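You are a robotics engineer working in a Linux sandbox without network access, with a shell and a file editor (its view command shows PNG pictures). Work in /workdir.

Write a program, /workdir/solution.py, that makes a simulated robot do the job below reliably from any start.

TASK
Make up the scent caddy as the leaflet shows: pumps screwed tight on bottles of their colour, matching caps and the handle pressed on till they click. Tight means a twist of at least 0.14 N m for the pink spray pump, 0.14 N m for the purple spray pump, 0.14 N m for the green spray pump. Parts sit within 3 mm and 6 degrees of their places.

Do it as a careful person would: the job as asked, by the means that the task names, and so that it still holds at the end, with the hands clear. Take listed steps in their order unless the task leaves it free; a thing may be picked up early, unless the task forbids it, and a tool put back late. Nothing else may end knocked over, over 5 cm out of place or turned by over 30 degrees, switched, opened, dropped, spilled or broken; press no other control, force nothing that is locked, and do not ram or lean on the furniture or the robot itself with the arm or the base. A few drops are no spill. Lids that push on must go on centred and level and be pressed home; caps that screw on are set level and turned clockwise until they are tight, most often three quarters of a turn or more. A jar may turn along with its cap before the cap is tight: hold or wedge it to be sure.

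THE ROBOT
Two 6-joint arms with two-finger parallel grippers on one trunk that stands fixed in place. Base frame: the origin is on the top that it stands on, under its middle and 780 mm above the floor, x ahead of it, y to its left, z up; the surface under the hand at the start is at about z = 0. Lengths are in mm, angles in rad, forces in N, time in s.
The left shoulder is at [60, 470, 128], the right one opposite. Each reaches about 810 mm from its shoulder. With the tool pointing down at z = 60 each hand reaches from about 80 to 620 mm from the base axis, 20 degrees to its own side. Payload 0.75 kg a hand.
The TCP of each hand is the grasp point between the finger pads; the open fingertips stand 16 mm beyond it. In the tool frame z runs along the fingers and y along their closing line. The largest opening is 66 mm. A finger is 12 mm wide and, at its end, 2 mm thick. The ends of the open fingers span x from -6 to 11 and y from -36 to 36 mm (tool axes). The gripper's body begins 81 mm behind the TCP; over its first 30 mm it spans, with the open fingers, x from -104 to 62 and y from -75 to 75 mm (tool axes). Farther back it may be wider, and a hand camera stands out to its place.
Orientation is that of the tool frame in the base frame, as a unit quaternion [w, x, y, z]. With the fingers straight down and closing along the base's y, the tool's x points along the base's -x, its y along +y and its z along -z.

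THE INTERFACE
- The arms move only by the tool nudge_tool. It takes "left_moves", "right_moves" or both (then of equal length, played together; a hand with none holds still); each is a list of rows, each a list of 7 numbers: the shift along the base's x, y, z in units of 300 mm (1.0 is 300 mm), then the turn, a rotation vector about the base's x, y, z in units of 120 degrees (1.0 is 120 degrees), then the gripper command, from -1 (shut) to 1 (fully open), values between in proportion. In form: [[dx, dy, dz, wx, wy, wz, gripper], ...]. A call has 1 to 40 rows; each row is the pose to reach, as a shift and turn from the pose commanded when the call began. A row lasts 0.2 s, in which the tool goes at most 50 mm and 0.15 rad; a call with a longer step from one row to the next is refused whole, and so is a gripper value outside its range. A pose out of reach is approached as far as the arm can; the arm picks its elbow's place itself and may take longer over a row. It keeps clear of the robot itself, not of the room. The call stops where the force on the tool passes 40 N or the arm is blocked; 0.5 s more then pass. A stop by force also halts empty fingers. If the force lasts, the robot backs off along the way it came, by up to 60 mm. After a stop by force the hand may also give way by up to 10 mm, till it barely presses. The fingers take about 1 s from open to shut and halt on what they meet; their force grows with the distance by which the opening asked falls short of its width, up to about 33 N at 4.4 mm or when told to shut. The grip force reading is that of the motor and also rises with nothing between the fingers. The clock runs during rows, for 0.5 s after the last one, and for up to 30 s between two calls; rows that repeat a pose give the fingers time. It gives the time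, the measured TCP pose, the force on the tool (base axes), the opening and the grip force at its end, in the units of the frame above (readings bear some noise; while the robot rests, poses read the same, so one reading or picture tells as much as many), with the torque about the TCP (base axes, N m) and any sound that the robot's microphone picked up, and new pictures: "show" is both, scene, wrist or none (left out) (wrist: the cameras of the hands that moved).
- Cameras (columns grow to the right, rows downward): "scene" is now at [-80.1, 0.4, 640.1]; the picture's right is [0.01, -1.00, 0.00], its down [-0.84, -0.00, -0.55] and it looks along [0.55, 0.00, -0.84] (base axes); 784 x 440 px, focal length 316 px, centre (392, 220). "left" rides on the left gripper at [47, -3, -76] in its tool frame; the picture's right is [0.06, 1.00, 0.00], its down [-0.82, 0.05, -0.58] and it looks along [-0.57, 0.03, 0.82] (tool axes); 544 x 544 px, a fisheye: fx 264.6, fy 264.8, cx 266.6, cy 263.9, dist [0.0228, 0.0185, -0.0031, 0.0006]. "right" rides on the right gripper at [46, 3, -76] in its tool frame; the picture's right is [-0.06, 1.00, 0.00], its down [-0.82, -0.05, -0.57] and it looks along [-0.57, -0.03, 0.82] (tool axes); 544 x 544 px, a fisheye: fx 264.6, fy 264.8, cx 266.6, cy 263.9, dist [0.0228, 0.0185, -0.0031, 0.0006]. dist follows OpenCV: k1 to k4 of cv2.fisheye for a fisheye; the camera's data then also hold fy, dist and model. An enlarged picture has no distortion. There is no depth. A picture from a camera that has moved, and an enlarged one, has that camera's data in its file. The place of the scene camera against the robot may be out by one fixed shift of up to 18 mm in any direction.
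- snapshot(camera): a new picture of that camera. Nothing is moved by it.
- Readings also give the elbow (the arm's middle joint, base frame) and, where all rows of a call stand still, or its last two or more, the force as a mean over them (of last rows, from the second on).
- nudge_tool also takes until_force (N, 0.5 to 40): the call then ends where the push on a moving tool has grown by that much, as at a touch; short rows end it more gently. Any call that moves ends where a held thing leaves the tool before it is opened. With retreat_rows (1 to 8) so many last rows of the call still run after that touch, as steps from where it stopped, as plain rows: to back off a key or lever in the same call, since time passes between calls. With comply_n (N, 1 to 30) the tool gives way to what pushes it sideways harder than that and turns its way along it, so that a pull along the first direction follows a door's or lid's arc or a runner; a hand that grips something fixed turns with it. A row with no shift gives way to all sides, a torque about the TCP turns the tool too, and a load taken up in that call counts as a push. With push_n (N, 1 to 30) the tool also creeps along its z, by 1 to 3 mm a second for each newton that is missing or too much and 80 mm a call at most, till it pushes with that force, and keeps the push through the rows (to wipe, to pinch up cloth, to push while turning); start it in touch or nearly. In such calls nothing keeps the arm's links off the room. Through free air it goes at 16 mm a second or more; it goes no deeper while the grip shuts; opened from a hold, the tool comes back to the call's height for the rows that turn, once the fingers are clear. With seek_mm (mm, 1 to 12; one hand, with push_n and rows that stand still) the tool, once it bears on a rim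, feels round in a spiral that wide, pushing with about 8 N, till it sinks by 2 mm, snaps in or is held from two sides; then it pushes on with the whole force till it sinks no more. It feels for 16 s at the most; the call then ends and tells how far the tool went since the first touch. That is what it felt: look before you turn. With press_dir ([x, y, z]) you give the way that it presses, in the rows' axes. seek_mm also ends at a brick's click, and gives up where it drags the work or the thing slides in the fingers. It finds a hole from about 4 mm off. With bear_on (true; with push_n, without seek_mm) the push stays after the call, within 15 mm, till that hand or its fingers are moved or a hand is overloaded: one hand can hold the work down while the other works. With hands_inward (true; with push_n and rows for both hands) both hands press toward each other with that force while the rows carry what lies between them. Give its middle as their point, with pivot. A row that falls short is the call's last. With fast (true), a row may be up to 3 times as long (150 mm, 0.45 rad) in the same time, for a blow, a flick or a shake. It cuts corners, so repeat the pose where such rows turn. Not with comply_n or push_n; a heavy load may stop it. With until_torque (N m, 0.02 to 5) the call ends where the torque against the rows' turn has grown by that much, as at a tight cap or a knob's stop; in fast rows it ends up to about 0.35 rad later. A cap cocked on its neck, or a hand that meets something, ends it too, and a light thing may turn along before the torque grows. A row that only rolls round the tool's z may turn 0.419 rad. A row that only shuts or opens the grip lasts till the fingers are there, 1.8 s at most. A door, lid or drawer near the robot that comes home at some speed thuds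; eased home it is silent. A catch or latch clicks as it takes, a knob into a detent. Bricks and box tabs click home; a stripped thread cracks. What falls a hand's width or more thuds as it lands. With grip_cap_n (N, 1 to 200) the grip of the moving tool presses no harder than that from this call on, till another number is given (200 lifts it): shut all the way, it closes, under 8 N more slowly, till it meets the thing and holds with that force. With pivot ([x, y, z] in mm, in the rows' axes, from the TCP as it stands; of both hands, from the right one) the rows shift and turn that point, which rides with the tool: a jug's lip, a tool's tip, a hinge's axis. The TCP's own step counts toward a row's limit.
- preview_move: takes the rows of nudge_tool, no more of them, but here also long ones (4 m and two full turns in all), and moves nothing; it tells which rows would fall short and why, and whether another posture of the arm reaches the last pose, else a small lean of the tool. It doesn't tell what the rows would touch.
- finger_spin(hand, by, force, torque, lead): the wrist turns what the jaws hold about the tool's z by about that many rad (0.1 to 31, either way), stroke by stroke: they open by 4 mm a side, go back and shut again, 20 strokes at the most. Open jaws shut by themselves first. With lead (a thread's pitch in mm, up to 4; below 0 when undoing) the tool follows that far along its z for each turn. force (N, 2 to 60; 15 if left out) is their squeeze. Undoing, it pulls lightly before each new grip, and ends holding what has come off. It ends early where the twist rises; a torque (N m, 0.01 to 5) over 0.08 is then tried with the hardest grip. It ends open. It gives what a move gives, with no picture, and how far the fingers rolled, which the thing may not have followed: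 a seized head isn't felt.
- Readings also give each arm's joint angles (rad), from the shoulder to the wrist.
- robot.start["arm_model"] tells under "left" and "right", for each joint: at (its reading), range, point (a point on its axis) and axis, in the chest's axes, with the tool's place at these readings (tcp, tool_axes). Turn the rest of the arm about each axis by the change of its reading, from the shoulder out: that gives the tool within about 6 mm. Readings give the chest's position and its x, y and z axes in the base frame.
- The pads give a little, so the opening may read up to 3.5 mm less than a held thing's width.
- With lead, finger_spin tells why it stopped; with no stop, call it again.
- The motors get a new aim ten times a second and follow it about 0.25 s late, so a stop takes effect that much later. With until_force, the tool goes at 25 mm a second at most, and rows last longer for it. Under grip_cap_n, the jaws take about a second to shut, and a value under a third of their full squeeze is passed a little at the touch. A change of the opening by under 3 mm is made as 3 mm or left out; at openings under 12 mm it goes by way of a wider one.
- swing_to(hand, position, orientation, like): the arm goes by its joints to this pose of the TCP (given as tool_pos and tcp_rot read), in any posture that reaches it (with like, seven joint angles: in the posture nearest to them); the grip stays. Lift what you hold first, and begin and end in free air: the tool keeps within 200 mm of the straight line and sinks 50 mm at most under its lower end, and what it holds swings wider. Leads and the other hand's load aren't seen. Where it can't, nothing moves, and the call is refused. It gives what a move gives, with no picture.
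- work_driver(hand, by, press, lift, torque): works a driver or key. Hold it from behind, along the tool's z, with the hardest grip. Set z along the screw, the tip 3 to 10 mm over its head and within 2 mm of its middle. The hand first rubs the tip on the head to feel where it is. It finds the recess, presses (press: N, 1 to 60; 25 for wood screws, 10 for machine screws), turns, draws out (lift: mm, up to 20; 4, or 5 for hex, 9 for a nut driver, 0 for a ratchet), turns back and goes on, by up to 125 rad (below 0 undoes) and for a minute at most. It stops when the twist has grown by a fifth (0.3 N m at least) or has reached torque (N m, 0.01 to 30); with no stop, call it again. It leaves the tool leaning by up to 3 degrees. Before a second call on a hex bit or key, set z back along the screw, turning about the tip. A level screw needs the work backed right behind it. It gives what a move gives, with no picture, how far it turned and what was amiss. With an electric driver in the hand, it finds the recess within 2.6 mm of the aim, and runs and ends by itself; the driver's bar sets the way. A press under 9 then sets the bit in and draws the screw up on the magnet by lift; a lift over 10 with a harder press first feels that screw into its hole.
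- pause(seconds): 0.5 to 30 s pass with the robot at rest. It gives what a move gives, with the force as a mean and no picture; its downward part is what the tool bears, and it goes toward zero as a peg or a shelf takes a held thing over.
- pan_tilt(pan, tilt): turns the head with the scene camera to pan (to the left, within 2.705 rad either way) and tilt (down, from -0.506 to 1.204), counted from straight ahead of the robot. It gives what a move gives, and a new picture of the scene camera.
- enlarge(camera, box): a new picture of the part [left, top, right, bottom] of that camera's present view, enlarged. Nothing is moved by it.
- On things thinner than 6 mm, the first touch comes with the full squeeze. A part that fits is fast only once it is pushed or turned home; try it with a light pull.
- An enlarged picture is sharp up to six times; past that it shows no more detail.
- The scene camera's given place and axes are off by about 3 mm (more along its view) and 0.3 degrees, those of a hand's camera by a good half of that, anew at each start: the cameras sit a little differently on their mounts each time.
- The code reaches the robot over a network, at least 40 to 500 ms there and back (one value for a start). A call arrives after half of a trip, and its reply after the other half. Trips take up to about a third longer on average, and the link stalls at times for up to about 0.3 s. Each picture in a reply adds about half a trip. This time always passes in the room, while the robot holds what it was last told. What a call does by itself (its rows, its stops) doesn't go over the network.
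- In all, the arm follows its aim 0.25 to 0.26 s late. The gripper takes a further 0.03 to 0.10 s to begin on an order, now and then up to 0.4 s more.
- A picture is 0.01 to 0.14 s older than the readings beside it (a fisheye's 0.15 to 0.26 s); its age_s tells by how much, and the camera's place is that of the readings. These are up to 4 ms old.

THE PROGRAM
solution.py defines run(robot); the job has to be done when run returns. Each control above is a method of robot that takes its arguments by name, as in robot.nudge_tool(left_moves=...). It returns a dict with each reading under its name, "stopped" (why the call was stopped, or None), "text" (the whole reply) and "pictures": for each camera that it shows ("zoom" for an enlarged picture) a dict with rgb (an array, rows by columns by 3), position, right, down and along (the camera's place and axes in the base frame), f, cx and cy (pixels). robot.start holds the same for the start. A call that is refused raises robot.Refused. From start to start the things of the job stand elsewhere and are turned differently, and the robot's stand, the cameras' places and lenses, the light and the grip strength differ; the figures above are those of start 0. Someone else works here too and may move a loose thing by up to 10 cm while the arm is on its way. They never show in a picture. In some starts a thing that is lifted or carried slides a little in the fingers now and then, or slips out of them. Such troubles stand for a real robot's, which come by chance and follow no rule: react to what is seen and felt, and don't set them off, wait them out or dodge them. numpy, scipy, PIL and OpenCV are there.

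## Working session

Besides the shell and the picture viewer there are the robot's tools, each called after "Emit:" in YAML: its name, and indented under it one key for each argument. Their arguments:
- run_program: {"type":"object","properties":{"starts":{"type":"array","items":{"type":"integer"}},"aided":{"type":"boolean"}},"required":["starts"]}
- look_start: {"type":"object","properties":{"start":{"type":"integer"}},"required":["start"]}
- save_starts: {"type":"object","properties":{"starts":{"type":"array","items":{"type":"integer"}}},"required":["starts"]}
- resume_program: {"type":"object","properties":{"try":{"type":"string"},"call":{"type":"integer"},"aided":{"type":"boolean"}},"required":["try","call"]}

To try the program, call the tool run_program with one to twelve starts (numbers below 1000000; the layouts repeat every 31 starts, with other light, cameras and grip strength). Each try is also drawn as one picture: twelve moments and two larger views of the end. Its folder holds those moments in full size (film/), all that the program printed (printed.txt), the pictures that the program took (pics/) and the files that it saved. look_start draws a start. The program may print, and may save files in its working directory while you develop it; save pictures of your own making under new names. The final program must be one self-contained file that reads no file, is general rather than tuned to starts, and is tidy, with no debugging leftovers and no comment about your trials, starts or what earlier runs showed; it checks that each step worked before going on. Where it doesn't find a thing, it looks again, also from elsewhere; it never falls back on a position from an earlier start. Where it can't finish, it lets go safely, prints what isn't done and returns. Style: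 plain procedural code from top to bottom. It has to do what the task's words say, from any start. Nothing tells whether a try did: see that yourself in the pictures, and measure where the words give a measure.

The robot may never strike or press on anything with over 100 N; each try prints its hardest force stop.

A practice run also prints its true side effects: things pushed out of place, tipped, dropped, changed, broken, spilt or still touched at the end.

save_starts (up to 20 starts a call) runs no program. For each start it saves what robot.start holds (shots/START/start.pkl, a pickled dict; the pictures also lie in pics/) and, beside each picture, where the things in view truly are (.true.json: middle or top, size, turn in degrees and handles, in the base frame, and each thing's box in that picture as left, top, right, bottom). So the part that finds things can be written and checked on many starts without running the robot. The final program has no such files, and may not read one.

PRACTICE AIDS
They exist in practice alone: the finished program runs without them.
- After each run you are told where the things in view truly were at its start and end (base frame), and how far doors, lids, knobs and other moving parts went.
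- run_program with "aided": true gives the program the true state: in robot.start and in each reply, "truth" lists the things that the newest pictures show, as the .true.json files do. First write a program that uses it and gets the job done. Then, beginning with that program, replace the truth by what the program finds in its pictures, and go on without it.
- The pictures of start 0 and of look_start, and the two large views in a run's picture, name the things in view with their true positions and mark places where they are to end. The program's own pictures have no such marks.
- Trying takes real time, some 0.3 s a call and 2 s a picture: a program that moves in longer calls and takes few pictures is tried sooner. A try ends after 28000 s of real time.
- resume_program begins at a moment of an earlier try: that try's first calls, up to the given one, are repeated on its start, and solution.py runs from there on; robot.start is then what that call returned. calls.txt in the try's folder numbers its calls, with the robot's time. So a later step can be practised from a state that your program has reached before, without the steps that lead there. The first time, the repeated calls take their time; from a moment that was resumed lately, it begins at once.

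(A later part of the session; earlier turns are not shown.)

```bash
cd /workdir && wc -l dev/parts/*.py && cat dev/build.sh
```

```text
   63 dev/parts/00_head.py
  182 dev/parts/10_shapes.py
  247 dev/parts/20_vision.py
  166 dev/parts/30_arms.py
   98 dev/parts/40_motion.py
   61 dev/parts/50_looking.py
  194 dev/parts/55_finding.py
  118 dev/parts/60_planning.py
  308 dev/parts/70_skills.py
   45 dev/parts/90_run.py
 1482 total
#!/bin/bash
# usage: build.sh -> final;  build.sh dev -> final + hooks;  build.sh test-file -> parts + hooks + test
cd /workdir
if [ "$1" = dev ]; then cat dev/parts/[0-9]*.py dev/hooks.py > solution.py
elif [ -n "$1" ]; then cat dev/parts/[0-9]*.py dev/hooks.py "$@" > solution.py; else cat dev/parts/[0-9]*.py > solution.py; fi
python3 -c "import ast;ast.parse(open('solution.py').read())"
```

```bash
cd /workdir && cat dev/parts/00_head.py dev/parts/10_shapes.py dev/parts/55_finding.py
```

```text
"""Makes up the scent caddy: bottles, pumps, caps and handle, in the leaflet's order.

All things are found and followed by fitting their shapes to the edges in the cameras' pictures.
Lengths are in mm; a pose is a 4 x 4 matrix in the base frame.
"""
import functools
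import itertools

import cv2
import numpy as np
from scipy.spatial import ConvexHull
from scipy.spatial.transform import Rotation

X, Y, Z = np.eye(3)

# The leaflet: where each colour goes along the holder, and the order of the parts.
POCKETS = {"pink": 62.0, "purple": 0.0, "green": -62.0}
PARTS = ["green bottle", "purple bottle", "pink bottle", "pink pump", "purple pump", "green pump",
         "pink cap", "purple cap", "green cap", "handle"]
TIGHT = 0.23         # twist in N m beyond the wrist's friction: the 0.14 asked for, and a margin

# The things' sizes and colours.
BOARD = np.array([320.0, 740.0])
TOP = 9.0            # the board's top
RACK = 85.0          # the rack's top
PEG = 101.0          # the handle's pegs from the holder's middle
BODY = 80.0          # a bottle's shoulder above its foot
SCREWED = 81.5       # a tight collar above the bottle's foot
PITCH = 3.0          # of the bottles' thread
TUBE = 66.0          # the dip tube below the collar
CAP = 26.0           # the height of a cap
GRIP = 143.0         # the handle's grip above its sockets
ANCHOR = {"bottle": (0, 0, 85), "pump": (0, 0, 8), "cap": (0, 0, 13), "handle": (0, PEG, 10)}   # points that show
HUES = {"green": (100, 32), "purple": (277, 38), "pink": (340, 25)}   # middle and half width
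WOOD = np.array([212.0, 165.0, 108.0])

# The robot.
JOINTS = [0, 1, 3, 4, 5, 6]                          # those of the seven readings that move
STIFFNESS = np.array([43, 265, 227, 10, 37, 10.4])   # of the joints, in N m per rad
STAND = np.array([10, 10, 3, 0.004, 0.004, 0.008])   # how far an arm may stand off, as seen from the head
SEAT = np.array([2, 2, 2, 0.005, 0.005, 0.005])      # how far a hand camera may sit off; both in mm and rad
WRIST = 200.0        # from the wrist to the TCP
STRETCH = 594.0      # the farthest that the wrist is sent from the shoulder
OPENING = 66.0       # of the fingers, at the most
FINGER = [(-5, 0, 16), (9, 0, 16), (-5, 3, 16), (9, 3, 16), (-28, 0, -55), (28, 0, -55),
          (-28, 30, -48), (28, 30, -48), (-20, 30, -81), (20, 30, -81), (-20, 0, -81), (20, 0, -81)]

# How far a thing may be from where it is expected, in mm and degrees.
LOOSE = [4, 4, 0.3, 0.3, 0.3, 6]    # at rest
SLIP = [3, 1.5, 3, 1.5, 5, 2]       # in the hand, in the tool's axes
PLACED = [2, 2, 3, 3, 3, 4]         # just let go

# Handling.
SPARE = 18.0         # by how much the fingers open beyond what they take
TILTS = np.array([20, 33, 45, 57, 70, 90, 110, 123, 135])     # of a grasp against the part's axis
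LIFT = {"bottle": 65, "pump": 100, "cap": 55, "handle": 50}   # room needed above a grasp
STAGES = {           # heights above its place at which a part is checked, and how far off it may be there
    "bottle": [(52, 6), (36, 2.5), (17, 9), (-2, 9)],
    "pump": [(100, 6), (81, 2.5), (60, 9), (36, 9), (15, 2.5), (4, 9), (-2, 9)],
    "cap": [(45, 6), (29, 2), (13, 9), (5, 9), (-1, 9)],
    "handle": [(38, 6), (22, 2), (7, 9), (-1, 9)],
    "again": [(18, 15), (13, 15), (8, 15), (3, 15), (-2, 15)],
    "aside": [(25, 9), (10, 9), (-1, 9)]}


# ---------------------------------------------------------------- poses

def pose(position=(0, 0, 0), rotation=None):
    T = np.eye(4)
    T[:3, 3] = position
    if rotation is not None:
        T[:3, :3] = rotation
    return T


def spin(vector):
    return cv2.Rodrigues(np.array(vector, float))[0]


def turn(axis, degrees):
    return spin(axis * np.radians(degrees))


def rotvec(R):
    return Rotation.from_matrix(R[:3, :3]).as_rotvec()


def inv(T):
    return pose(-T[:3, :3].T @ T[:3, 3], T[:3, :3].T)


def apply(T, points):
    return np.asarray(points, float) @ T[:3, :3].T + T[:3, 3]


def raised(T, rise):
    return pose(T[:3, 3] + Z * rise, T[:3, :3])


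def stepped(T, step):
    """T shifted by step[:3] and turned about its own origin by step[3:]."""
    return pose(T[:3, 3] + step[:3], spin(step[3:]) @ T[:3, :3])


def gap(A, B):
    """The step that leads from B to A."""
    return np.r_[A[:3, 3] - B[:3, 3], rotvec(A[:3, :3] @ B[:3, :3].T)]


def lean(T):
    return np.degrees(np.arccos(np.clip(T[2, 2], -1, 1)))


def heading(T):
    return np.degrees(np.arctan2(T[1, 0] - T[0, 1], T[0, 0] + T[1, 1]))


def unit(v):
    return v / np.maximum(np.linalg.norm(v, axis=-1, keepdims=True), 1e-12)


def angle_about(axis, a, b):
    """The turn about the axis that takes a toward b."""
    return np.arctan2(axis @ np.cross(a, b), a @ b - (axis @ a) * (axis @ b))


# ---------------------------------------------------------------- shapes

def solid(points, kind):
    """A convex piece of one colour, with its faces and edges."""
    points = np.asarray(points, float)
    hull = ConvexHull(points)
    faces = hull.equations
    edges = []
    for f, neighbours in enumerate(hull.neighbors):
        for k, g in enumerate(neighbours):
            if g > f and faces[f, :3] @ faces[g, :3] < 0.99999:
                a, b = points[np.delete(hull.simplices[f], k)]
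                cuts = np.linspace(a, b, int(np.linalg.norm(b - a) / 15) + 2)
                edges += [np.r_[p, q, faces[f], faces[g]] for p, q in zip(cuts, cuts[1:])]
    centre = (points.min(0) + points.max(0)) / 2
    edges = np.array(edges)
    return {"kind": kind, "points": np.unique(np.vstack([edges[:, :3], edges[:, 3:6]]), axis=0), "edges": edges,
            "faces": np.unique(np.round(faces, 4), axis=0), "centre": centre,
            "radius": np.linalg.norm(points - centre, axis=1).max()}


def block(centre, size, radius=0.0, all_round=True):
    """Corner points of a box with rounded edges (only the upright ones unless all_round)."""
    signs = np.array([[x, y, z] for x in (-1, 1) for y in (-1, 1) for z in (-1, 1)])
    if not radius:
        return centre + signs * np.array(size) / 2
    quarter = np.radians([0, 22.5, 45, 67.5, 90])
    rises = np.radians([0, 30, 60, 90]) if all_round else [0]
    corner = np.array([[np.cos(a) * np.cos(b), np.sin(a) * np.cos(b), np.sin(b)]
                       for a in quarter for b in rises]) * radius
    core = np.array(size) / 2 - radius * np.array([1, 1, all_round])
    return (centre + signs[:, None] * (core + corner)).reshape(-1, 3)


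def lathe(profile, at=(0, 0), sides=28):
    """Points of a body turned about z from (radius, height) pairs."""
    a = np.arange(sides) * 2 * np.pi / sides
    return np.vstack([np.c_[at[0] + r * np.cos(a), at[1] + r * np.sin(a), np.full(sides, z)]
                      for r, z in profile])


def rod(a, b, radius, sides=14):
    a, b = np.array(a, float), np.array(b, float)
    R = Rotation.align_vectors([b - a], [[0, 0, 1]])[0].as_matrix()
    return apply(pose(a, R), lathe([(radius, 0), (radius, np.linalg.norm(b - a))], sides=sides))


def board_shape():
    """The board with its jig, rack and holder; the origin is on the table under the holder."""
    pieces = [solid(block((10, 0, 4.5), (320, 740, 9)), "wood"),
              solid(block((0, 0, 24.5), (52, 222, 29), 8, False), "white"),
              solid(block((50, -245, 81), (40, 190, 8)), "brown")]
    for s in (-1, 1):
        pieces += [solid(block((50, -245 + 89 * s, 43), (40, 12, 68)), "brown"),
                   solid(block((0, 117.5 * s, 16), (36, 12, 14)), "brown"),
                   solid(block((32.5, 80 * s, 16), (12, 40, 14)), "brown"),
                   solid(block((-32.5, 80 * s, 16), (12, 40, 14)), "brown"),
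                   solid(lathe([(3.5, 39), (3.5, 49), (1.5, 52)], (0, PEG * s), 12), "white")]
    return pieces + [solid(block((0, y, 39), (38, 50, 0.1)), "pocket") for y in POCKETS.values()]


def room_shape():
    """The table, and the space round the board that is left to other things, in the board's axes."""
    boxes = [((0, 0, -20), (700, 1100, 40)), ((245, 0, 135), (100, 1000, 270)),
             ((50, 520, 70), (300, 100, 140)), ((50, -520, 70), (300, 100, 140))]
    return [solid(block(centre, size), "room") for centre, size in boxes]


def bottle_shape(colour):
    """Origin in the middle of the foot, label toward -x."""
    return [solid(block((0, 0, BODY / 2), (33.6, 45.8, BODY), 4), colour),
            solid(lathe([(8.8, BODY), (8.8, 95)]), colour),
            solid(block((-16.9, 0, 51.9), (0.2, 34.5, 36.3)), "label")]


def pump_shape(colour):
    """Origin in the middle of the collar's lower rim."""
    return [solid(lathe([(13.3, 0), (13.3, 15), (13.0, 18)]), colour),
            solid(lathe([(9, 18), (9, 25)]), colour),
            solid(lathe([(6.8, 25), (6.8, 37.8)]), "white"),
            solid(lathe([(1.7, -TUBE), (1.7, 0)], sides=10), "tube")]


def cap_shape(colour):
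    """Origin in the middle of the rim."""
    return [solid(lathe([(11.6, 0), (11.6, 24.6), (10.2, 26)]), colour)]


def handle_shape():
    """Origin midway between the mouths of the two sockets."""
    pieces = [solid(block((0, 0, GRIP), (16, 80, 14), 3), "grey")]
    for s in (-1, 1):
        bend = [(0, s * (PEG - 22 + 22 * np.sin(a)), GRIP - 22 + 22 * np.cos(a))
                for a in np.radians([0, 30, 60, 90])]
        line = [(0, 40 * s, GRIP)] + bend + [(0, PEG * s, 21)]
        pieces += [solid(rod(a, b, 5), "grey") for a, b in zip(line, line[1:])]
        pieces.append(solid(lathe([(7.7, 0), (7.7, 15), (5, 21)], (0, PEG * s), 20), "grey"))
    return pieces


@functools.cache
def hand_shape(width):
    """Rail, motor, both camera mounts and the fingers at this opening, in tool axes."""
    boxes = [((0, 0, -96), (58, 152, 32)), ((-4, 0, -165), (64, 60, 110)),
             ((-66, 0, -122), (80, 48, 58)), ((46, 0, -88), (34, 26, 22))]
    pieces = [solid(block(centre, size), "hand") for centre, size in boxes]
    return pieces + [solid([(x, s * (width / 2 + y), z) for x, y, z in FINGER], "hand") for s in (-1, 1)]


@functools.cache
def shape(name):
    """The pieces of a thing, such as "board" or "pink pump"."""
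    *colour, kind = name.split()
    return {"board": board_shape, "bottle": bottle_shape, "pump": pump_shape, "cap": cap_shape,
            "handle": handle_shape, "room": room_shape}[kind](*colour)


def kind_of(name):
    return name.split()[-1]


# ---------------------------------------------------------------- finding things

def wooden_rectangle(picture, camera):
    """The pose at which the board's top best covers the wood in the picture."""
    grid = np.stack(np.meshgrid(np.arange(0, 800, 5), np.arange(-700, 700, 5), [TOP], indexing="ij"), -1)[:, :, 0]
    pixels = project(picture, apply(inv(camera), grid))
    wood = sample(likeness(picture, "wood"), pixels) * in_view(picture, pixels) - 0.4
    around, options = np.mgrid[-425:430:5, -425:430:5].transpose(1, 2, 0), []
    for yaw in range(-90, 90, 3):
        inside = np.all(abs(around @ turn(Z, yaw)[:2, :2]) < BOARD / 2, -1)
        scores = cv2.filter2D(wood, -1, inside.astype(float), borderType=cv2.BORDER_CONSTANT)
        options.append((scores.max(), yaw, grid.reshape(-1, 3)[scores.argmax()].tolist()))
    _, yaw, middle = max(options)
    return pose(middle, turn(Z, yaw))


def find_board(job, pan, tilt):
    """Turns the head and measures its camera and the board against each other; tells whether that worked."""
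    job["scene"] = prepare(call(job, "pan_tilt", pan=pan, tilt=tilt)["pictures"]["scene"])
    job["head"] = camera_pose(job["scene"])
    top, fits = wooden_rectangle(job["scene"], job["head"]), []
    bodies = {"board": (shape("board"), ["board"])}
    slack = {"head": [0.1, 0.1, 12, 0.4, 0.4, 0.1], "board": [15, 15, 0.01, 0.01, 0.01, 3]}
    for yaw in (0, 180):
        poses = {"head": job["head"], "board": top @ pose(rotation=turn(Z, yaw)) @ pose([-10, 0, -TOP])}
        fits.append(fit([(job["scene"], ["head"])], bodies, poses, slack, (12, 8, 5, 3, 3)))
    poses = max(fits, key=lambda result: result["share"]["board"])["poses"]
    views = [(close_up(job, apply(poses["board"], [10, y, 30]), 500), ["head"]) for y in (-200, 200)]
    result = fit(views, bodies, poses, slack, (12, 6, 3, 3))
    if result["share"]["board"] < 0.55:
        return False
    shift = result["poses"]["board"] @ inv(job["poses"].get("board", np.eye(4)))
    job["poses"].update({name: shift @ T for name, T in job["poses"].items()}, board=result["poses"]["board"])
    job["head"] = result["poses"]["head"]
    return True


def stances(name):
    """The ways in which the thing rests on the board, or a pump in the rack; upright comes first."""
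    leans = {"bottle": [(X, 90), (X, -90), (Y, 90), (Y, -90)], "handle": [(Y, 90)]}.get(kind_of(name), [(X, 90)])
    points = np.vstack([piece["points"] for piece in shape(name)])
    fallen = [pose(rotation=turn(axis, angle)) for axis, angle in leans]
    return [pose(Z * (RACK if kind_of(name) == "pump" else TOP)),
            *(raised(T, TOP - apply(T, points)[:, 2].min()) for T in fallen)]


def without_known(job, name, picture, camera):
    """The picture with the other coloured things that are known blanked out."""
    colour = shape(name)[0]["kind"]
    free = np.ones(picture["rgb"].shape[:2], np.uint8)
    for other, T in job["poses"].items():
        for piece in shape(other):
            if other != name and piece["kind"] in HUES:
                corners = project(picture, apply(inv(camera) @ T, piece["points"]))
                cv2.fillConvexPoly(free, cv2.convexHull(corners.round().astype(np.int32)), 0)
    like = likeness(picture, colour) * cv2.erode(free, np.ones((3, 3)))
    return {**picture, "maps": {**picture["maps"], colour: like}}


def contrast(picture, camera, name, T, shifts):
    """For each shift of the thing and each point of its outline, how well its colour ends there."""
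    marks = outline(picture, camera, {name: (shape(name), [T])}, {}, 4)
    pixels = project(picture, apply(inv(camera), apply(T, marks["local"])[:, None] + shifts))
    result = np.zeros(pixels.shape[:2])
    for kind in set(marks["kind"]):
        rows, like = marks["kind"] == kind, likeness(picture, kind)
        side = 2 * marks["normal"][rows, None]
        result[rows] = sample(like, pixels[rows] - side) - sample(like, pixels[rows] + side)
    return result.T


def candidates(job, name, picture, camera, stance):
    """Poses of the thing in this stance that suit the picture, the best first."""
    like, board = likeness(picture, shape(name)[0]["kind"]), job["poses"]["board"]
    anchor = apply(stance, ANCHOR[kind_of(name)])
    grid = apply(board, np.stack(np.meshgrid(np.arange(-260, 200, 3), np.arange(-490, 490, 3), [anchor[2]]), -1))
    pixels = project(picture, apply(inv(camera), grid))
    spots = grid[(sample(like - cv2.blur(like, (81, 81)), pixels) > 0.35) & in_view(picture, pixels)]
    size = max(np.linalg.norm((apply(stance, piece["points"]) - anchor)[:, :2], axis=1).max() for piece in shape(name))
    yaws = np.linspace(0, 360, 1 if size < 14 else int(0.6 * size), endpoint=False)
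    cells, found = np.round(spots[:, :2] / 120), []
    for cell in np.unique(cells, axis=0):
        group = spots[np.all(cells == cell, 1)]
        middle = group.mean(0)
        for yaw in yaws:
            T = pose(middle, board[:3, :3] @ turn(Z, yaw)) @ pose(-anchor) @ stance
            scores = np.sum(contrast(picture, camera, name, T, group - middle) - 0.25, 1)
            found.append((scores.max(), pose(group[scores.argmax()] - middle) @ T))
    best = []
    for score, T in sorted(found, key=lambda option: -option[0]):
        apart = all(np.linalg.norm(gap(T, other) / [20, 20, 20, 0.5, 0.5, 0.5]) > 1 for other in best)
        if score > 0 and len(best) < 3 and apart:
            best.append(T)
    return [grounded(job, name, T, camera) for T in best]


def grounded(job, name, T, camera):
    """A pose at the board's height, slid down the line of sight to the table if it is beside the board."""
    middle = apply(T, shape(name)[0]["centre"])
    if np.all(abs(apply(inv(job["poses"]["board"]), middle)[:2] - [10, 0]) < BOARD / 2 + 2):
        return T
    ray = middle - camera[:3, 3]
    return pose(-ray * TOP / ray[2]) @ T


def cap_end(picture, camera, T):
    """A cap's pose or its reverse, and how surely its closed end shows: that is evenly lit."""
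    reverse = T @ pose([0, 0, CAP], turn(X, 180))
    open_in_view, closed_in_view = (T, reverse) if apply(inv(T), camera[:3, 3])[2] < CAP / 2 else (reverse, T)
    disc = project(picture, apply(inv(camera) @ open_in_view, lathe([(3, 0), (5, 0), (7, 0)])))
    even = ramp(np.std(np.log(sample(picture["even"], disc).sum(1) + 30)), 0.04, 0.01)
    return closed_in_view if even > 0.3 else open_in_view, even


def confirm(job, name, options, view=None):
    """Fits each pose to the view, or to a close-up of it, and keeps the best if it is good enough."""
    best, views = (0, None), []
    for T in options:
        middle = apply(T, Z * GRIP / 2 if name == "handle" else shape(name)[0]["centre"])
        if not views or np.linalg.norm(middle - views[-1][0]) > 40:
            picture, camera = view or (close_up(job, middle, 450 if name == "handle" else 280), job["head"])
            views.append((middle, without_known(job, name, picture, camera), camera))
        _, picture, camera = views[-1]
        bodies, poses = world(job)
        bodies[name], poses[name] = (shape(name), [name]), T
        result = fit([(picture, [camera])], bodies, poses, {name: [5, 5, 0.3, 0.3, 0.3, 10]}, (16, 10, 6, 3, 3))
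        T, share = result["poses"][name], result["share"][name]
        clear = contrast(picture, camera, name, T, np.zeros((1, 3)))[0]
        T, even = cap_end(picture, camera, T) if kind_of(name) == "cap" else (T, 0)
        score = np.sum(clear + share + even - 0.8)
        if len(clear) > 20 and share > 0.5 and clear.mean() > 0.25 and score > best[0]:
            best = (score, T)
    if best[1] is not None:
        job["poses"][name] = best[1]
    return best[1] is not None


def search(job, name, picture, camera, close):
    """Looks for the thing all over one picture: upright first, then fallen."""
    blanked, ways = without_known(job, name, picture, camera), stances(name)
    for group in [ways] if kind_of(name) == "cap" else [ways[:1], ways[1:]]:
        options = [T for stance in group for T in candidates(job, name, blanked, camera, stance)]
        if confirm(job, name, options, (picture, camera) if close else None):
            return True
    return False


def survey(job):
    """Parks the hands, checks the board and the loose parts from the head, and finds what has moved."""
    poses, view = job["poses"], None
    for arm in job["arms"].values():
        park(job, arm)
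    if poses:
        view = close_up(job, apply(poses["board"], 40 * Z), 1100)
        result = fit([(view, ["head"])], *world(job), {"head": [2, 2, 0.3, 0.02, 0.02, 0.1]}, (6, 3, 3))
        job["head"] = result["poses"]["head"]
    if not poses or result["share"]["board"] < 0.55:
        if not any(find_board(job, pan, tilt) for pan, tilt in ((0, 0.95), (0, 0.8), (0.3, 0.95), (-0.3, 0.95))):
            raise RuntimeError("the board with the holder was not found")
        view = close_up(job, apply(poses["board"], 40 * Z), 1100)
    for name in [name for name in PARTS if name not in job["fitted"]]:
        known = [poses.pop(name)] if name in poses else []
        if known and contrast(view, job["head"], name, known[0], np.zeros((1, 3))).mean() > 0.45:
            poses[name] = known[0]
        elif not confirm(job, name, known):
            search(job, name, view, job["head"], False)


def has_its_colour(job, arm, name):
    """Whether no other colour suits the thing better in the last picture of this hand's camera."""
    camera, T = tool_pose(arm) @ eye_seat(arm), job["poses"][name]
    alike = [other for other in PARTS if kind_of(other) == kind_of(name)]
    return name == max(alike, key=lambda other: contrast(arm["picture"], camera, other, T, np.zeros((1, 3))).sum())


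def search_by_hand(job, arm, name):
    """Looks for the thing in the last picture of this hand's camera."""
    job["poses"].pop(name, None)
    return search(job, name, arm["picture"], tool_pose(arm) @ eye_seat(arm), True)


def look_around(job, name):
    """Looks for the thing with each hand's camera from a few places over the board."""
    for arm in job["arms"].values():
        side = np.sign(arm["points"][1][1])
        for x, y, yaw in ((-110, 330, 0), (-110, 90, 0), (40, 330, 70), (0, 170, 70)):
            target = job["poses"]["board"] @ pose([x, side * y, 215], hand_axes(-side * yaw, 0))
            there = reachable(arm, target) and travel(job, arm, target)
            if there and look(job, arm) and search_by_hand(job, arm, name):
                return
        park(job, arm)
    raise RuntimeError(f"the {name} was not found")
```

```bash
cd /workdir && cat dev/parts/60_planning.py dev/parts/70_skills.py
```

```text
# ---------------------------------------------------------------- choosing a grasp

def seat(name):
    """The thing on which this part belongs, and its pose in that thing's axes."""
    colour, kind = name.split()[0], kind_of(name)
    if kind == "bottle":
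        return "board", pose([0, POCKETS[colour], 13])
    if kind == "handle":
        return "board", pose(39 * Z)
    return (f"{colour} bottle", pose(90 * Z)) if kind == "pump" else (f"{colour} pump", pose(18 * Z))


def grasps(name):
    """Ways to take a thing: the tool's pose in its axes, the width held, and a cost."""
    spots = {"bottle": [((0, 0, z), yaw, 12, 33.6 if yaw % 180 else 45.8, cost + (0 if yaw % 180 else 2))
                        for z, cost in ((62, 0), (22, 8)) for yaw in (0, 90, 180, 270)],
             "pump": [((0, 0, 13), 0, 5, 26.6, 0)],
             "cap": [((0, 0, 16), 0, 6, 23.2, 0), ((0, 0, 12), 0, 5, 23.2, 3)],
             "handle": [((0, 0, GRIP), 90, 11, 16, 0), ((0, PEG, 95), 0, 4, 10, 8), ((0, -PEG, 95), 0, 4, 10, 8)]}
    return [(pose(point, hand_axes(yaw, tilt)) @ pose([-2.5, 0, tips - 16]), width, cost)
            for point, yaw, tips, width, cost in spots[kind_of(name)]
            for tilt in [0, *TILTS, *-TILTS]]


def twins(T, kind="round"):
    """The poses in which a thing of this kind is just the same as at T."""
    return [T @ pose(rotation=turn(Z, angle)) for angle in range(0, 360, {"bottle": 360, "handle": 180}.get(kind, 15))]


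def strain(arm, T, rise):
    """How awkward it is for the arm to work between T and a height above it."""
    top = raised(T, rise)
    if abs(T[2, 1]) > 0.2 or T[2, 2] > -0.55 or not (reachable(arm, T) and reachable(arm, top)):
        return np.inf
    q, slant = inverse(arm, T), ((180 - lean(T)) / 64) ** 2 + 0.5 * (T[2, 0] > 0.1) + 20 * T[2, 1] ** 2
    return (max(0, stretch(arm, top) - 520) / 45) ** 2 + q[3] ** 2 + 3 * max(0, 0.9 - q[4]) + (q[5] / 2.5) ** 2 + slant


def crowding(T, opening, fixed):
    """How close the hand comes to other things on its way down to T."""
    hands = [placed(hand_shape(round(min(opening, OPENING))), raised(T, rise)) for rise in (0, 20, 45, 70)]
    body = clearance([piece for hand in hands for piece in hand[:-2]], fixed, 18)
    fingers = clearance([piece for hand in hands for piece in hand[-2:]], fixed, 5)
    return np.inf if body < 4 or fingers < 0 else ((18 - body) / 7) ** 2 + ((5 - fingers) / 4) ** 2


def easiest(arm, tools, opening, rise, fixed):
    """The cost of the best of these tool poses, and that pose."""
    best = (np.inf, None)
    for cost, tool in sorted(((strain(arm, T, rise), T) for T in tools), key=lambda option: option[0]):
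        if cost >= best[0]:
            break
        cost += crowding(tool, opening, fixed)
        if cost < best[0]:
            best = (cost, tool)
    return best


def ways(job, name, T, among=None):
    """For each grasp and arm that works on the thing at T, the cost and the tool's pose."""
    fixed, alike, found = obstacles(job, name), twins(T, kind_of(name)), {}
    for index, (grasp, width, cost) in enumerate(grasps(name)):
        for side, arm in job["arms"].items():
            if among is None or (index, side) in among:
                effort, tool = easiest(arm, [twin @ grasp for twin in alike], width + SPARE, LIFT[kind_of(name)], fixed)
                if tool is not None:
                    found[index, side] = (effort + cost / 2, tool)
    return found


def shared_way(first, second):
    return min(((first[key][0] + second[key][0], key) for key in first if key in second), default=(np.inf, None))


def resting_places(job, name, near):
    """Free poses on the board, close to this point, in which the thing can be put down."""
    board = job["poses"]["board"]
    fixed = [piece for piece in obstacles(job, name) if piece[4][2] > TOP + 2]
    spots = apply(board, [(x, y, 0) for x in (-95, -30, 110) for y in (-290, -230, -170, 170, 230, 290)])
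    spots = sorted(spots, key=lambda spot: np.linalg.norm(spot - near))
    middle, places = shape(name)[0]["centre"], []
    for stance in stances(name)[kind_of(name) == "pump":]:
        centred = pose(-apply(stance, middle) * [1, 1, 0]) @ stance
        for yaw in range(0, 360, 360 if kind_of(name) == "cap" and lean(stance) < 1 else 30):
            tries = (pose(spot, turn(Z, yaw)) @ centred for spot in spots)
            places += itertools.islice((T for T in tries if clearance(placed(shape(name), T), fixed) >= 25), 4)
    return places


def plan_carry(job, name):
    """The arm and grasp for bringing the part to its place, or first to a stop where it lies better."""
    start, (base, offset) = job["poses"][name], seat(name)
    taking, setting = ways(job, name, start), ways(job, name, job["poses"][base] @ offset)
    (cost, key), stop = shared_way(taking, setting), None
    for place in resting_places(job, name, start[:3, 3]) if cost > 14 else []:
        there = ways(job, name, place, {*taking, *setting})
        first, onward = shared_way(taking, there), min(shared_way(there, setting)[0], 1000 - len(there))
        if first[0] + onward < cost:
            cost, key, stop = first[0] + onward, first[1], place
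    if key is None:
        raise RuntimeError(f"the {name} can't be taken as it lies")
    return {"arm": job["arms"][key[1]], "hold": inv(start) @ taking[key][1], "width": grasps(name)[key[0]][1],
            "stop": stop}


def easiest_arm(job, name, spot, holds, opening):
    """The arm and the tool's pose for work on a fitted part, by the first of these poses round the spot that suits."""
    fixed = obstacles(job, name)
    for hold in holds:
        tools = [T @ hold for T in twins(pose(spot))]
        options = [(*easiest(arm, tools, opening, 30, fixed), arm) for arm in job["arms"].values()]
        _, tool, arm = min(options, key=lambda option: option[0])
        if tool is not None:
            park(job, job["arms"]["left" if arm["name"] == "right" else "right"])
            return arm, tool
    raise RuntimeError(f"the {name} is out of reach")


# ---------------------------------------------------------------- taking and placing

def aim(job, arm, base, offset):
    """The tool's pose with what it holds, or else the tool itself, at this offset from the base thing."""
    T = job["poses"][base] @ offset
    return T @ inv(arm["in_hand"]) if arm["holds"] else T


def miss(job, arm, base, offset, rise=0):
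    """How far the fingertips, or the points of their load that go in next, are beside and above their aim."""
    tips = [10 * Z]
    if arm["holds"]:
        leading = {"bottle": [23 * Y, -23 * Y], "pump": [-TUBE * Z * (rise > TUBE)], "cap": [0 * Z],
                   "handle": [PEG * Y, -PEG * Y]}
        tips = apply(arm["in_hand"], leading[kind_of(arm["holds"])])
    off = apply(tool_pose(arm), tips) - apply(aim(job, arm, base, offset), tips)
    return np.linalg.norm(off[:, :2], axis=1).max(), off[:, 2].max()


def lost_hold(arm):
    return bool(arm["holds"]) and arm["width"] < arm["held width"] - 6


def come_down(job, arm, base, offset, stages, loose=None, spot=None, exact=False):
    """Lowers the tool to its aim stage by stage, looking at each and starting it anew if it is off.

    With exact, the last height counts too. Tells whether it got there without meeting anything.
    """
    allowance = 0
    for rise, allowed in stages:
        for attempt in range(4):
            heights = [rise + allowance + 20] * (attempt > 0) + [rise + allowance]
            if not all(move_to(job, arm, raised(aim(job, arm, base, offset), height)) for height in heights):
                return False
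            if lost_hold(arm) or not look(job, arm, loose, spot):
                return False
            beside, above = miss(job, arm, base, offset, rise)
            if beside > 15 or arm["force"][2] > 10 and above > max(rise, 0) + 3.5:
                return False
            allowance += 0.4 * (rise - above) * exact
            if beside < allowed and (not exact or rise > 0 or abs(above) < 3):
                break
    return True


def ease_off(job, arm, margin=1):
    """Takes the command back to where the tool is, so that it presses no more."""
    glide(job, arm, relaxed(arm, margin), 6)


def take(job, name, plan):
    """Grips the thing and lifts it; tells whether it is in the hand."""
    arm, hold, poses = plan["arm"], plan["hold"], job["poses"]
    set_jaws(job, arm, plan["width"] + SPARE)
    travel(job, arm, raised(poses[name] @ hold, 70))
    if not (look(job, arm, {name: LOOSE}) and has_its_colour(job, arm, name)):
        search_by_hand(job, arm, name)
        return False
    if not come_down(job, arm, name, hold, [(40, 6), (20, 3), (0, 3)], {name: LOOSE}, exact=True):
        ease_off(job, arm)
        return False
    if arm["force"][2] > 7:
        ease_off(job, arm, 0)
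    set_jaws(job, arm, 0, grip_cap_n=15 if kind_of(name) == "cap" else 200)
    stood = poses.pop(name)
    arm.update({"holds": name, "held width": plan["width"], "stood": stood, "in_hand": inv(tool_pose(arm)) @ stood})
    lift = TUBE + 19 if kind_of(name) == "pump" and lean(stood) < 45 else 40
    if abs(arm["width"] - plan["width"]) < 5 and rise_by(job, arm, lift):
        if not lost_hold(arm) and look(job, arm):
            return True
    put_back(job, arm, stood)
    return False


def release(job, arm, expected):
    """Opens the fingers and backs off upward; tells whether the thing is then seen about where expected."""
    name, lost, poses = arm["holds"], lost_hold(arm), job["poses"]
    poses[name], arm["holds"] = expected, None
    ease_off(job, arm)
    set_jaws(job, arm, arm["held width"] + SPARE)
    rise_by(job, arm, 60)
    seen = look(job, arm, {name: PLACED}, apply(expected, ANCHOR[kind_of(name)]))
    if lost and not (seen and np.linalg.norm(gap(poses[name], expected)[:3]) < 4):
        del poses[name]
    return seen and name in poses


def put_back(job, arm, stood):
    """Lowers what may still be in the fingers to where it stood, and lets go."""
    if not lost_hold(arm):
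        move_to(job, arm, stood @ inv(arm["in_hand"]))
    release(job, arm, stood)


def lower(job, arm, base, offset, stages, spot):
    """Brings what the hand holds down into its place; tells whether it got there.

    What lands on a rim just short of that is lifted only a little for a new try, as it may have caught meanwhile.
    """
    come_down(job, arm, base, offset, stages, spot=spot)
    for _ in range(8):
        beside, above = miss(job, arm, base, offset)
        if lost_hold(arm) or not 4 < above < 10:
            break
        ease_off(job, arm)
        come_down(job, arm, base, offset, STAGES["again"], spot=spot)
    return beside < 11 and above < 10


def put(job, arm, base, places, stages):
    """Sets what the hand holds into the easiest of these poses and lets go; tells whether it is seen there.

    What won't go in stays in the hand.
    """
    kind, above = kind_of(arm["holds"]), stages[0][0] + 18
    for _ in range(3):
        tools = [twin @ inv(arm["in_hand"]) for T in places for twin in twins(T, kind)]
        _, tool = easiest(arm, tools, arm["held width"] + SPARE, stages[0][0], obstacles(job))
        if tool is None:
            return False
        goal = tool @ arm["in_hand"]
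        offset, spot = inv(job["poses"][base]) @ goal, apply(goal, Z * (60 if kind == "bottle" else 20))
        arrived = (travel(job, arm, raised(tool, above)) and not lost_hold(arm) and look(job, arm, spot=spot)
                   and lower(job, arm, base, offset, stages, spot))
        if arrived or lost_hold(arm):
            return release(job, arm, goal)
        ease_off(job, arm)
        move_to(job, arm, topped(arm, tool_pose(arm), tool[2, 3] + above))
    return False


def set_aside(job, arm):
    """Puts what the hand holds back where it stood, or else down on the board wherever that is easiest."""
    put(job, arm, "board", [arm["stood"]], STAGES[kind_of(arm["holds"])])
    if arm["holds"]:
        put(job, arm, "board", resting_places(job, arm["holds"], tool_pose(arm)[:3, 3]), STAGES["aside"])


def carry(job, name):
    """Takes the part toward its place, by a stop where it needs a new grasp; tells whether it was seen to land."""
    plan, (base, offset) = plan_carry(job, name), seat(name)
    arm = plan["arm"]
    if not take(job, name, plan):
        return False
    if plan["stop"] is None:
        landed = put(job, arm, base, [job["poses"][base] @ offset], STAGES[kind_of(name)])
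    else:
        landed = put(job, arm, "board", [plan["stop"]], STAGES["aside"])
    if arm["holds"]:
        set_aside(job, arm)
    if arm["holds"]:
        raise RuntimeError(f"the {name} could not be put down")
    return landed


def in_place(job, name):
    """Whether the part was last seen sitting in its place."""
    (base, offset), kind = seat(name), kind_of(name)
    T = inv(job["poses"][base] @ offset) @ job["poses"][name]
    period = {"bottle": 360, "handle": 180}.get(kind, 1)
    turned = abs((heading(T) + period / 2) % period - period / 2)
    lowest, leeway = {"pump": (-11, 9), "cap": (-3.5, 6)}.get(kind, (-3.5, 4))
    return np.linalg.norm(T[:2, 3]) < 3.5 and lowest < T[2, 3] < 3.5 and lean(T) < leeway and turned < 5


def bring(job, name):
    """Gets the part into its place, beginning again from where it is whenever something goes wrong."""
    for _ in range(10):
        survey(job)
        if name not in job["poses"]:
            look_around(job, name)
        if in_place(job, name) or carry(job, name) and in_place(job, name):
            job["fitted"].append(name)
            return
    raise RuntimeError(f"the {name} would not go into its place")


# ---------------------------------------------------------------- screwing and pressing

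def roll(job, arm, angle, sink=0.0, **options):
    """Rolls the tool clockwise, seen from above, while it sinks by so many mm."""
    count = int(abs(angle) / (0.15 if angle > 0 else 0.35)) + 2
    parts = np.minimum(np.arange(1, count + 3) / count, 1)
    nudge(job, arm, [arm["sent"] @ pose(Z * sink * t, spin(Z * angle * t)) for t in parts], **options)


def level(job, arm, height):
    """Brings the tool back to this height, where rolling has let it sink or climb."""
    for _ in range(4):
        off = tool_pose(arm)[2, 3] - height
        if abs(off) > 3:
            glide(job, arm, raised(arm["sent"], -np.clip(off, -6, 6)), 2)


def rolled(arm):
    """The wrist's angle, counted clockwise."""
    return arm["q"][5] * np.sign(arm["axes"][5] @ arm["tcp"][:3, 2])


def twist(job, arm):
    """The mean torque with which the wrist turns clockwise."""
    readings = []
    for _ in range(5):
        call(job, "pause", seconds=0.5)
        readings.append(-arm["moment"] @ arm["read"][:3, 2])
    return np.mean(readings)


def stroke(job, arm, friction):
    """Turns the gripped collar as far as the wrist goes, in small steps where it resists; tells whether it is tight.

    That is when it takes the full twist, or when the fingers keep slipping not far short of it.
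    """
    felt, highest = [], tool_pose(arm)[2, 3] + 5
    for _ in range(30):
        if not felt or len(felt) >= 6 and max(felt[-3:]) < 0.08:
            angle, felt = 2.6 - rolled(arm), [0]
            roll(job, arm, angle, angle * PITCH / (2 * np.pi), until_torque=0.08)
        roll(job, arm, 0.09)
        felt.append(twist(job, arm) - friction)
        if felt[-1] >= TIGHT or min(felt[-6:]) >= 0.75 * TIGHT:
            return True
        if rolled(arm) > 2.6 or tool_pose(arm)[2, 3] > highest:
            break
    return False


def shake_off(job, arm):
    """Opens the fingers round the collar and rolls back on the way, as they may cling to its ribs."""
    set_jaws(job, arm, 31)
    roll(job, arm, max(-0.35, -3 - rolled(arm)))
    set_jaws(job, arm, 42)


def turn_till_tight(job, arm, heights):
    """Turns the collar stroke by stroke, with the tool at these heights; tells whether it got tight."""
    for height in heights:
        roll(job, arm, -2.75 - rolled(arm), np.clip(tool_pose(arm)[2, 3] - height - 1, -4, 4))
        level(job, arm, height)
        roll(job, arm, 0.1)
        friction = twist(job, arm)
        set_jaws(job, arm, 0, grip_cap_n=200)
        gripped = abs(arm["width"] - 25.5) < 4
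        tight = gripped and stroke(job, arm, friction)
        shake_off(job, arm)
        if tight or not gripped:
            break
    return tight


def screw_tight(job, name):
    """Screws the pump down on its bottle, which the pocket keeps from turning."""
    poses, bottle = job["poses"], seat(name)[0]
    for attempt in range(3):
        collar = poses[bottle][:3, 3] + SCREWED * Z
        rises = np.maximum(poses[name][2, 3] - collar[2] + 22 - 2 * np.arange(6), 25)
        arm, tool = easiest_arm(job, name, collar, [pose(rises[0] * Z, hand_axes(0, 0))], 42)
        set_jaws(job, arm, 42)
        travel(job, arm, raised(tool, 50))
        spot, stages, tight = collar + 20 * Z, [(30, 5), (14, 2), (0, 2.5)], False
        offset = inv(poses[bottle]) @ tool
        if look(job, arm, spot=spot) and come_down(job, arm, bottle, offset, stages, spot=spot):
            tight = turn_till_tight(job, arm, collar[2] + rises)
            poses[name] = poses[bottle] @ pose(SCREWED * Z)
            for _ in range(3):
                if look(job, arm, {bottle: PLACED}, spot) and in_place(job, bottle):
                    break
                shake_off(job, arm)
        ease_off(job, arm)
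        rise_by(job, arm, 50)
        seen = look(job, arm, {bottle: PLACED, name: PLACED}, spot) and in_place(job, bottle) and in_place(job, name)
        if seen and tight and poses[name][2, 3] - poses[bottle][2, 3] < SCREWED + 1.5 + attempt:
            return
    raise RuntimeError(f"the {name} did not get tight")


def push_down(job, arm):
    """Pushes straight down with the fingertips, harder step by step, till a click is heard."""
    clicks, start, tip = job["clicks"], inverse(arm, arm["sent"]), 16 * arm["read"][:3, 2]
    per_newton = forward(arm, arm["q"])[1].T @ np.r_[-Z, np.cross(tip, -Z)] / 1000 / STIFFNESS
    lowest = tool_pose(arm)[2, 3] - 12
    for force in range(4, 48, 3):
        stopped = glide(job, arm, forward(arm, start + force * per_newton)[0], 3)["stopped"]
        if job["clicks"] > clicks or stopped or np.linalg.norm(arm["force"]) > 35 or tool_pose(arm)[2, 3] < lowest:
            break
    ease_off(job, arm)


def press_home(job, name, clicks):
    """Presses the cap or the handle on with shut fingers till there are more clicks than so many."""
    poses, (height, tilts) = job["poses"], (GRIP + 7, (30, 20, 40)) if name == "handle" else (CAP, (0, 10, 20))
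    holds = [pose(rotation=hand_axes(0, tilt)) @ pose([-8 if tilt else -2, 0, -16]) for tilt in tilts]
    for _ in range(3):
        if job["clicks"] > clicks:
            break
        spot = apply(poses[name], height * Z)
        arm, tool = easiest_arm(job, name, spot, holds, 0)
        set_jaws(job, arm, 0, grip_cap_n=200)
        travel(job, arm, raised(tool, 40))
        offset, stages = inv(poses[name]) @ tool, [(24, 5), (12, 2), (1, 3)]
        if look(job, arm, spot=spot) and come_down(job, arm, name, offset, stages, spot=spot):
            push_down(job, arm)
        rise_by(job, arm, 45)
        look(job, arm, {name: PLACED}, spot)
    if job["clicks"] == clicks or not in_place(job, name):
        raise RuntimeError(f"the {name} did not click home")
```

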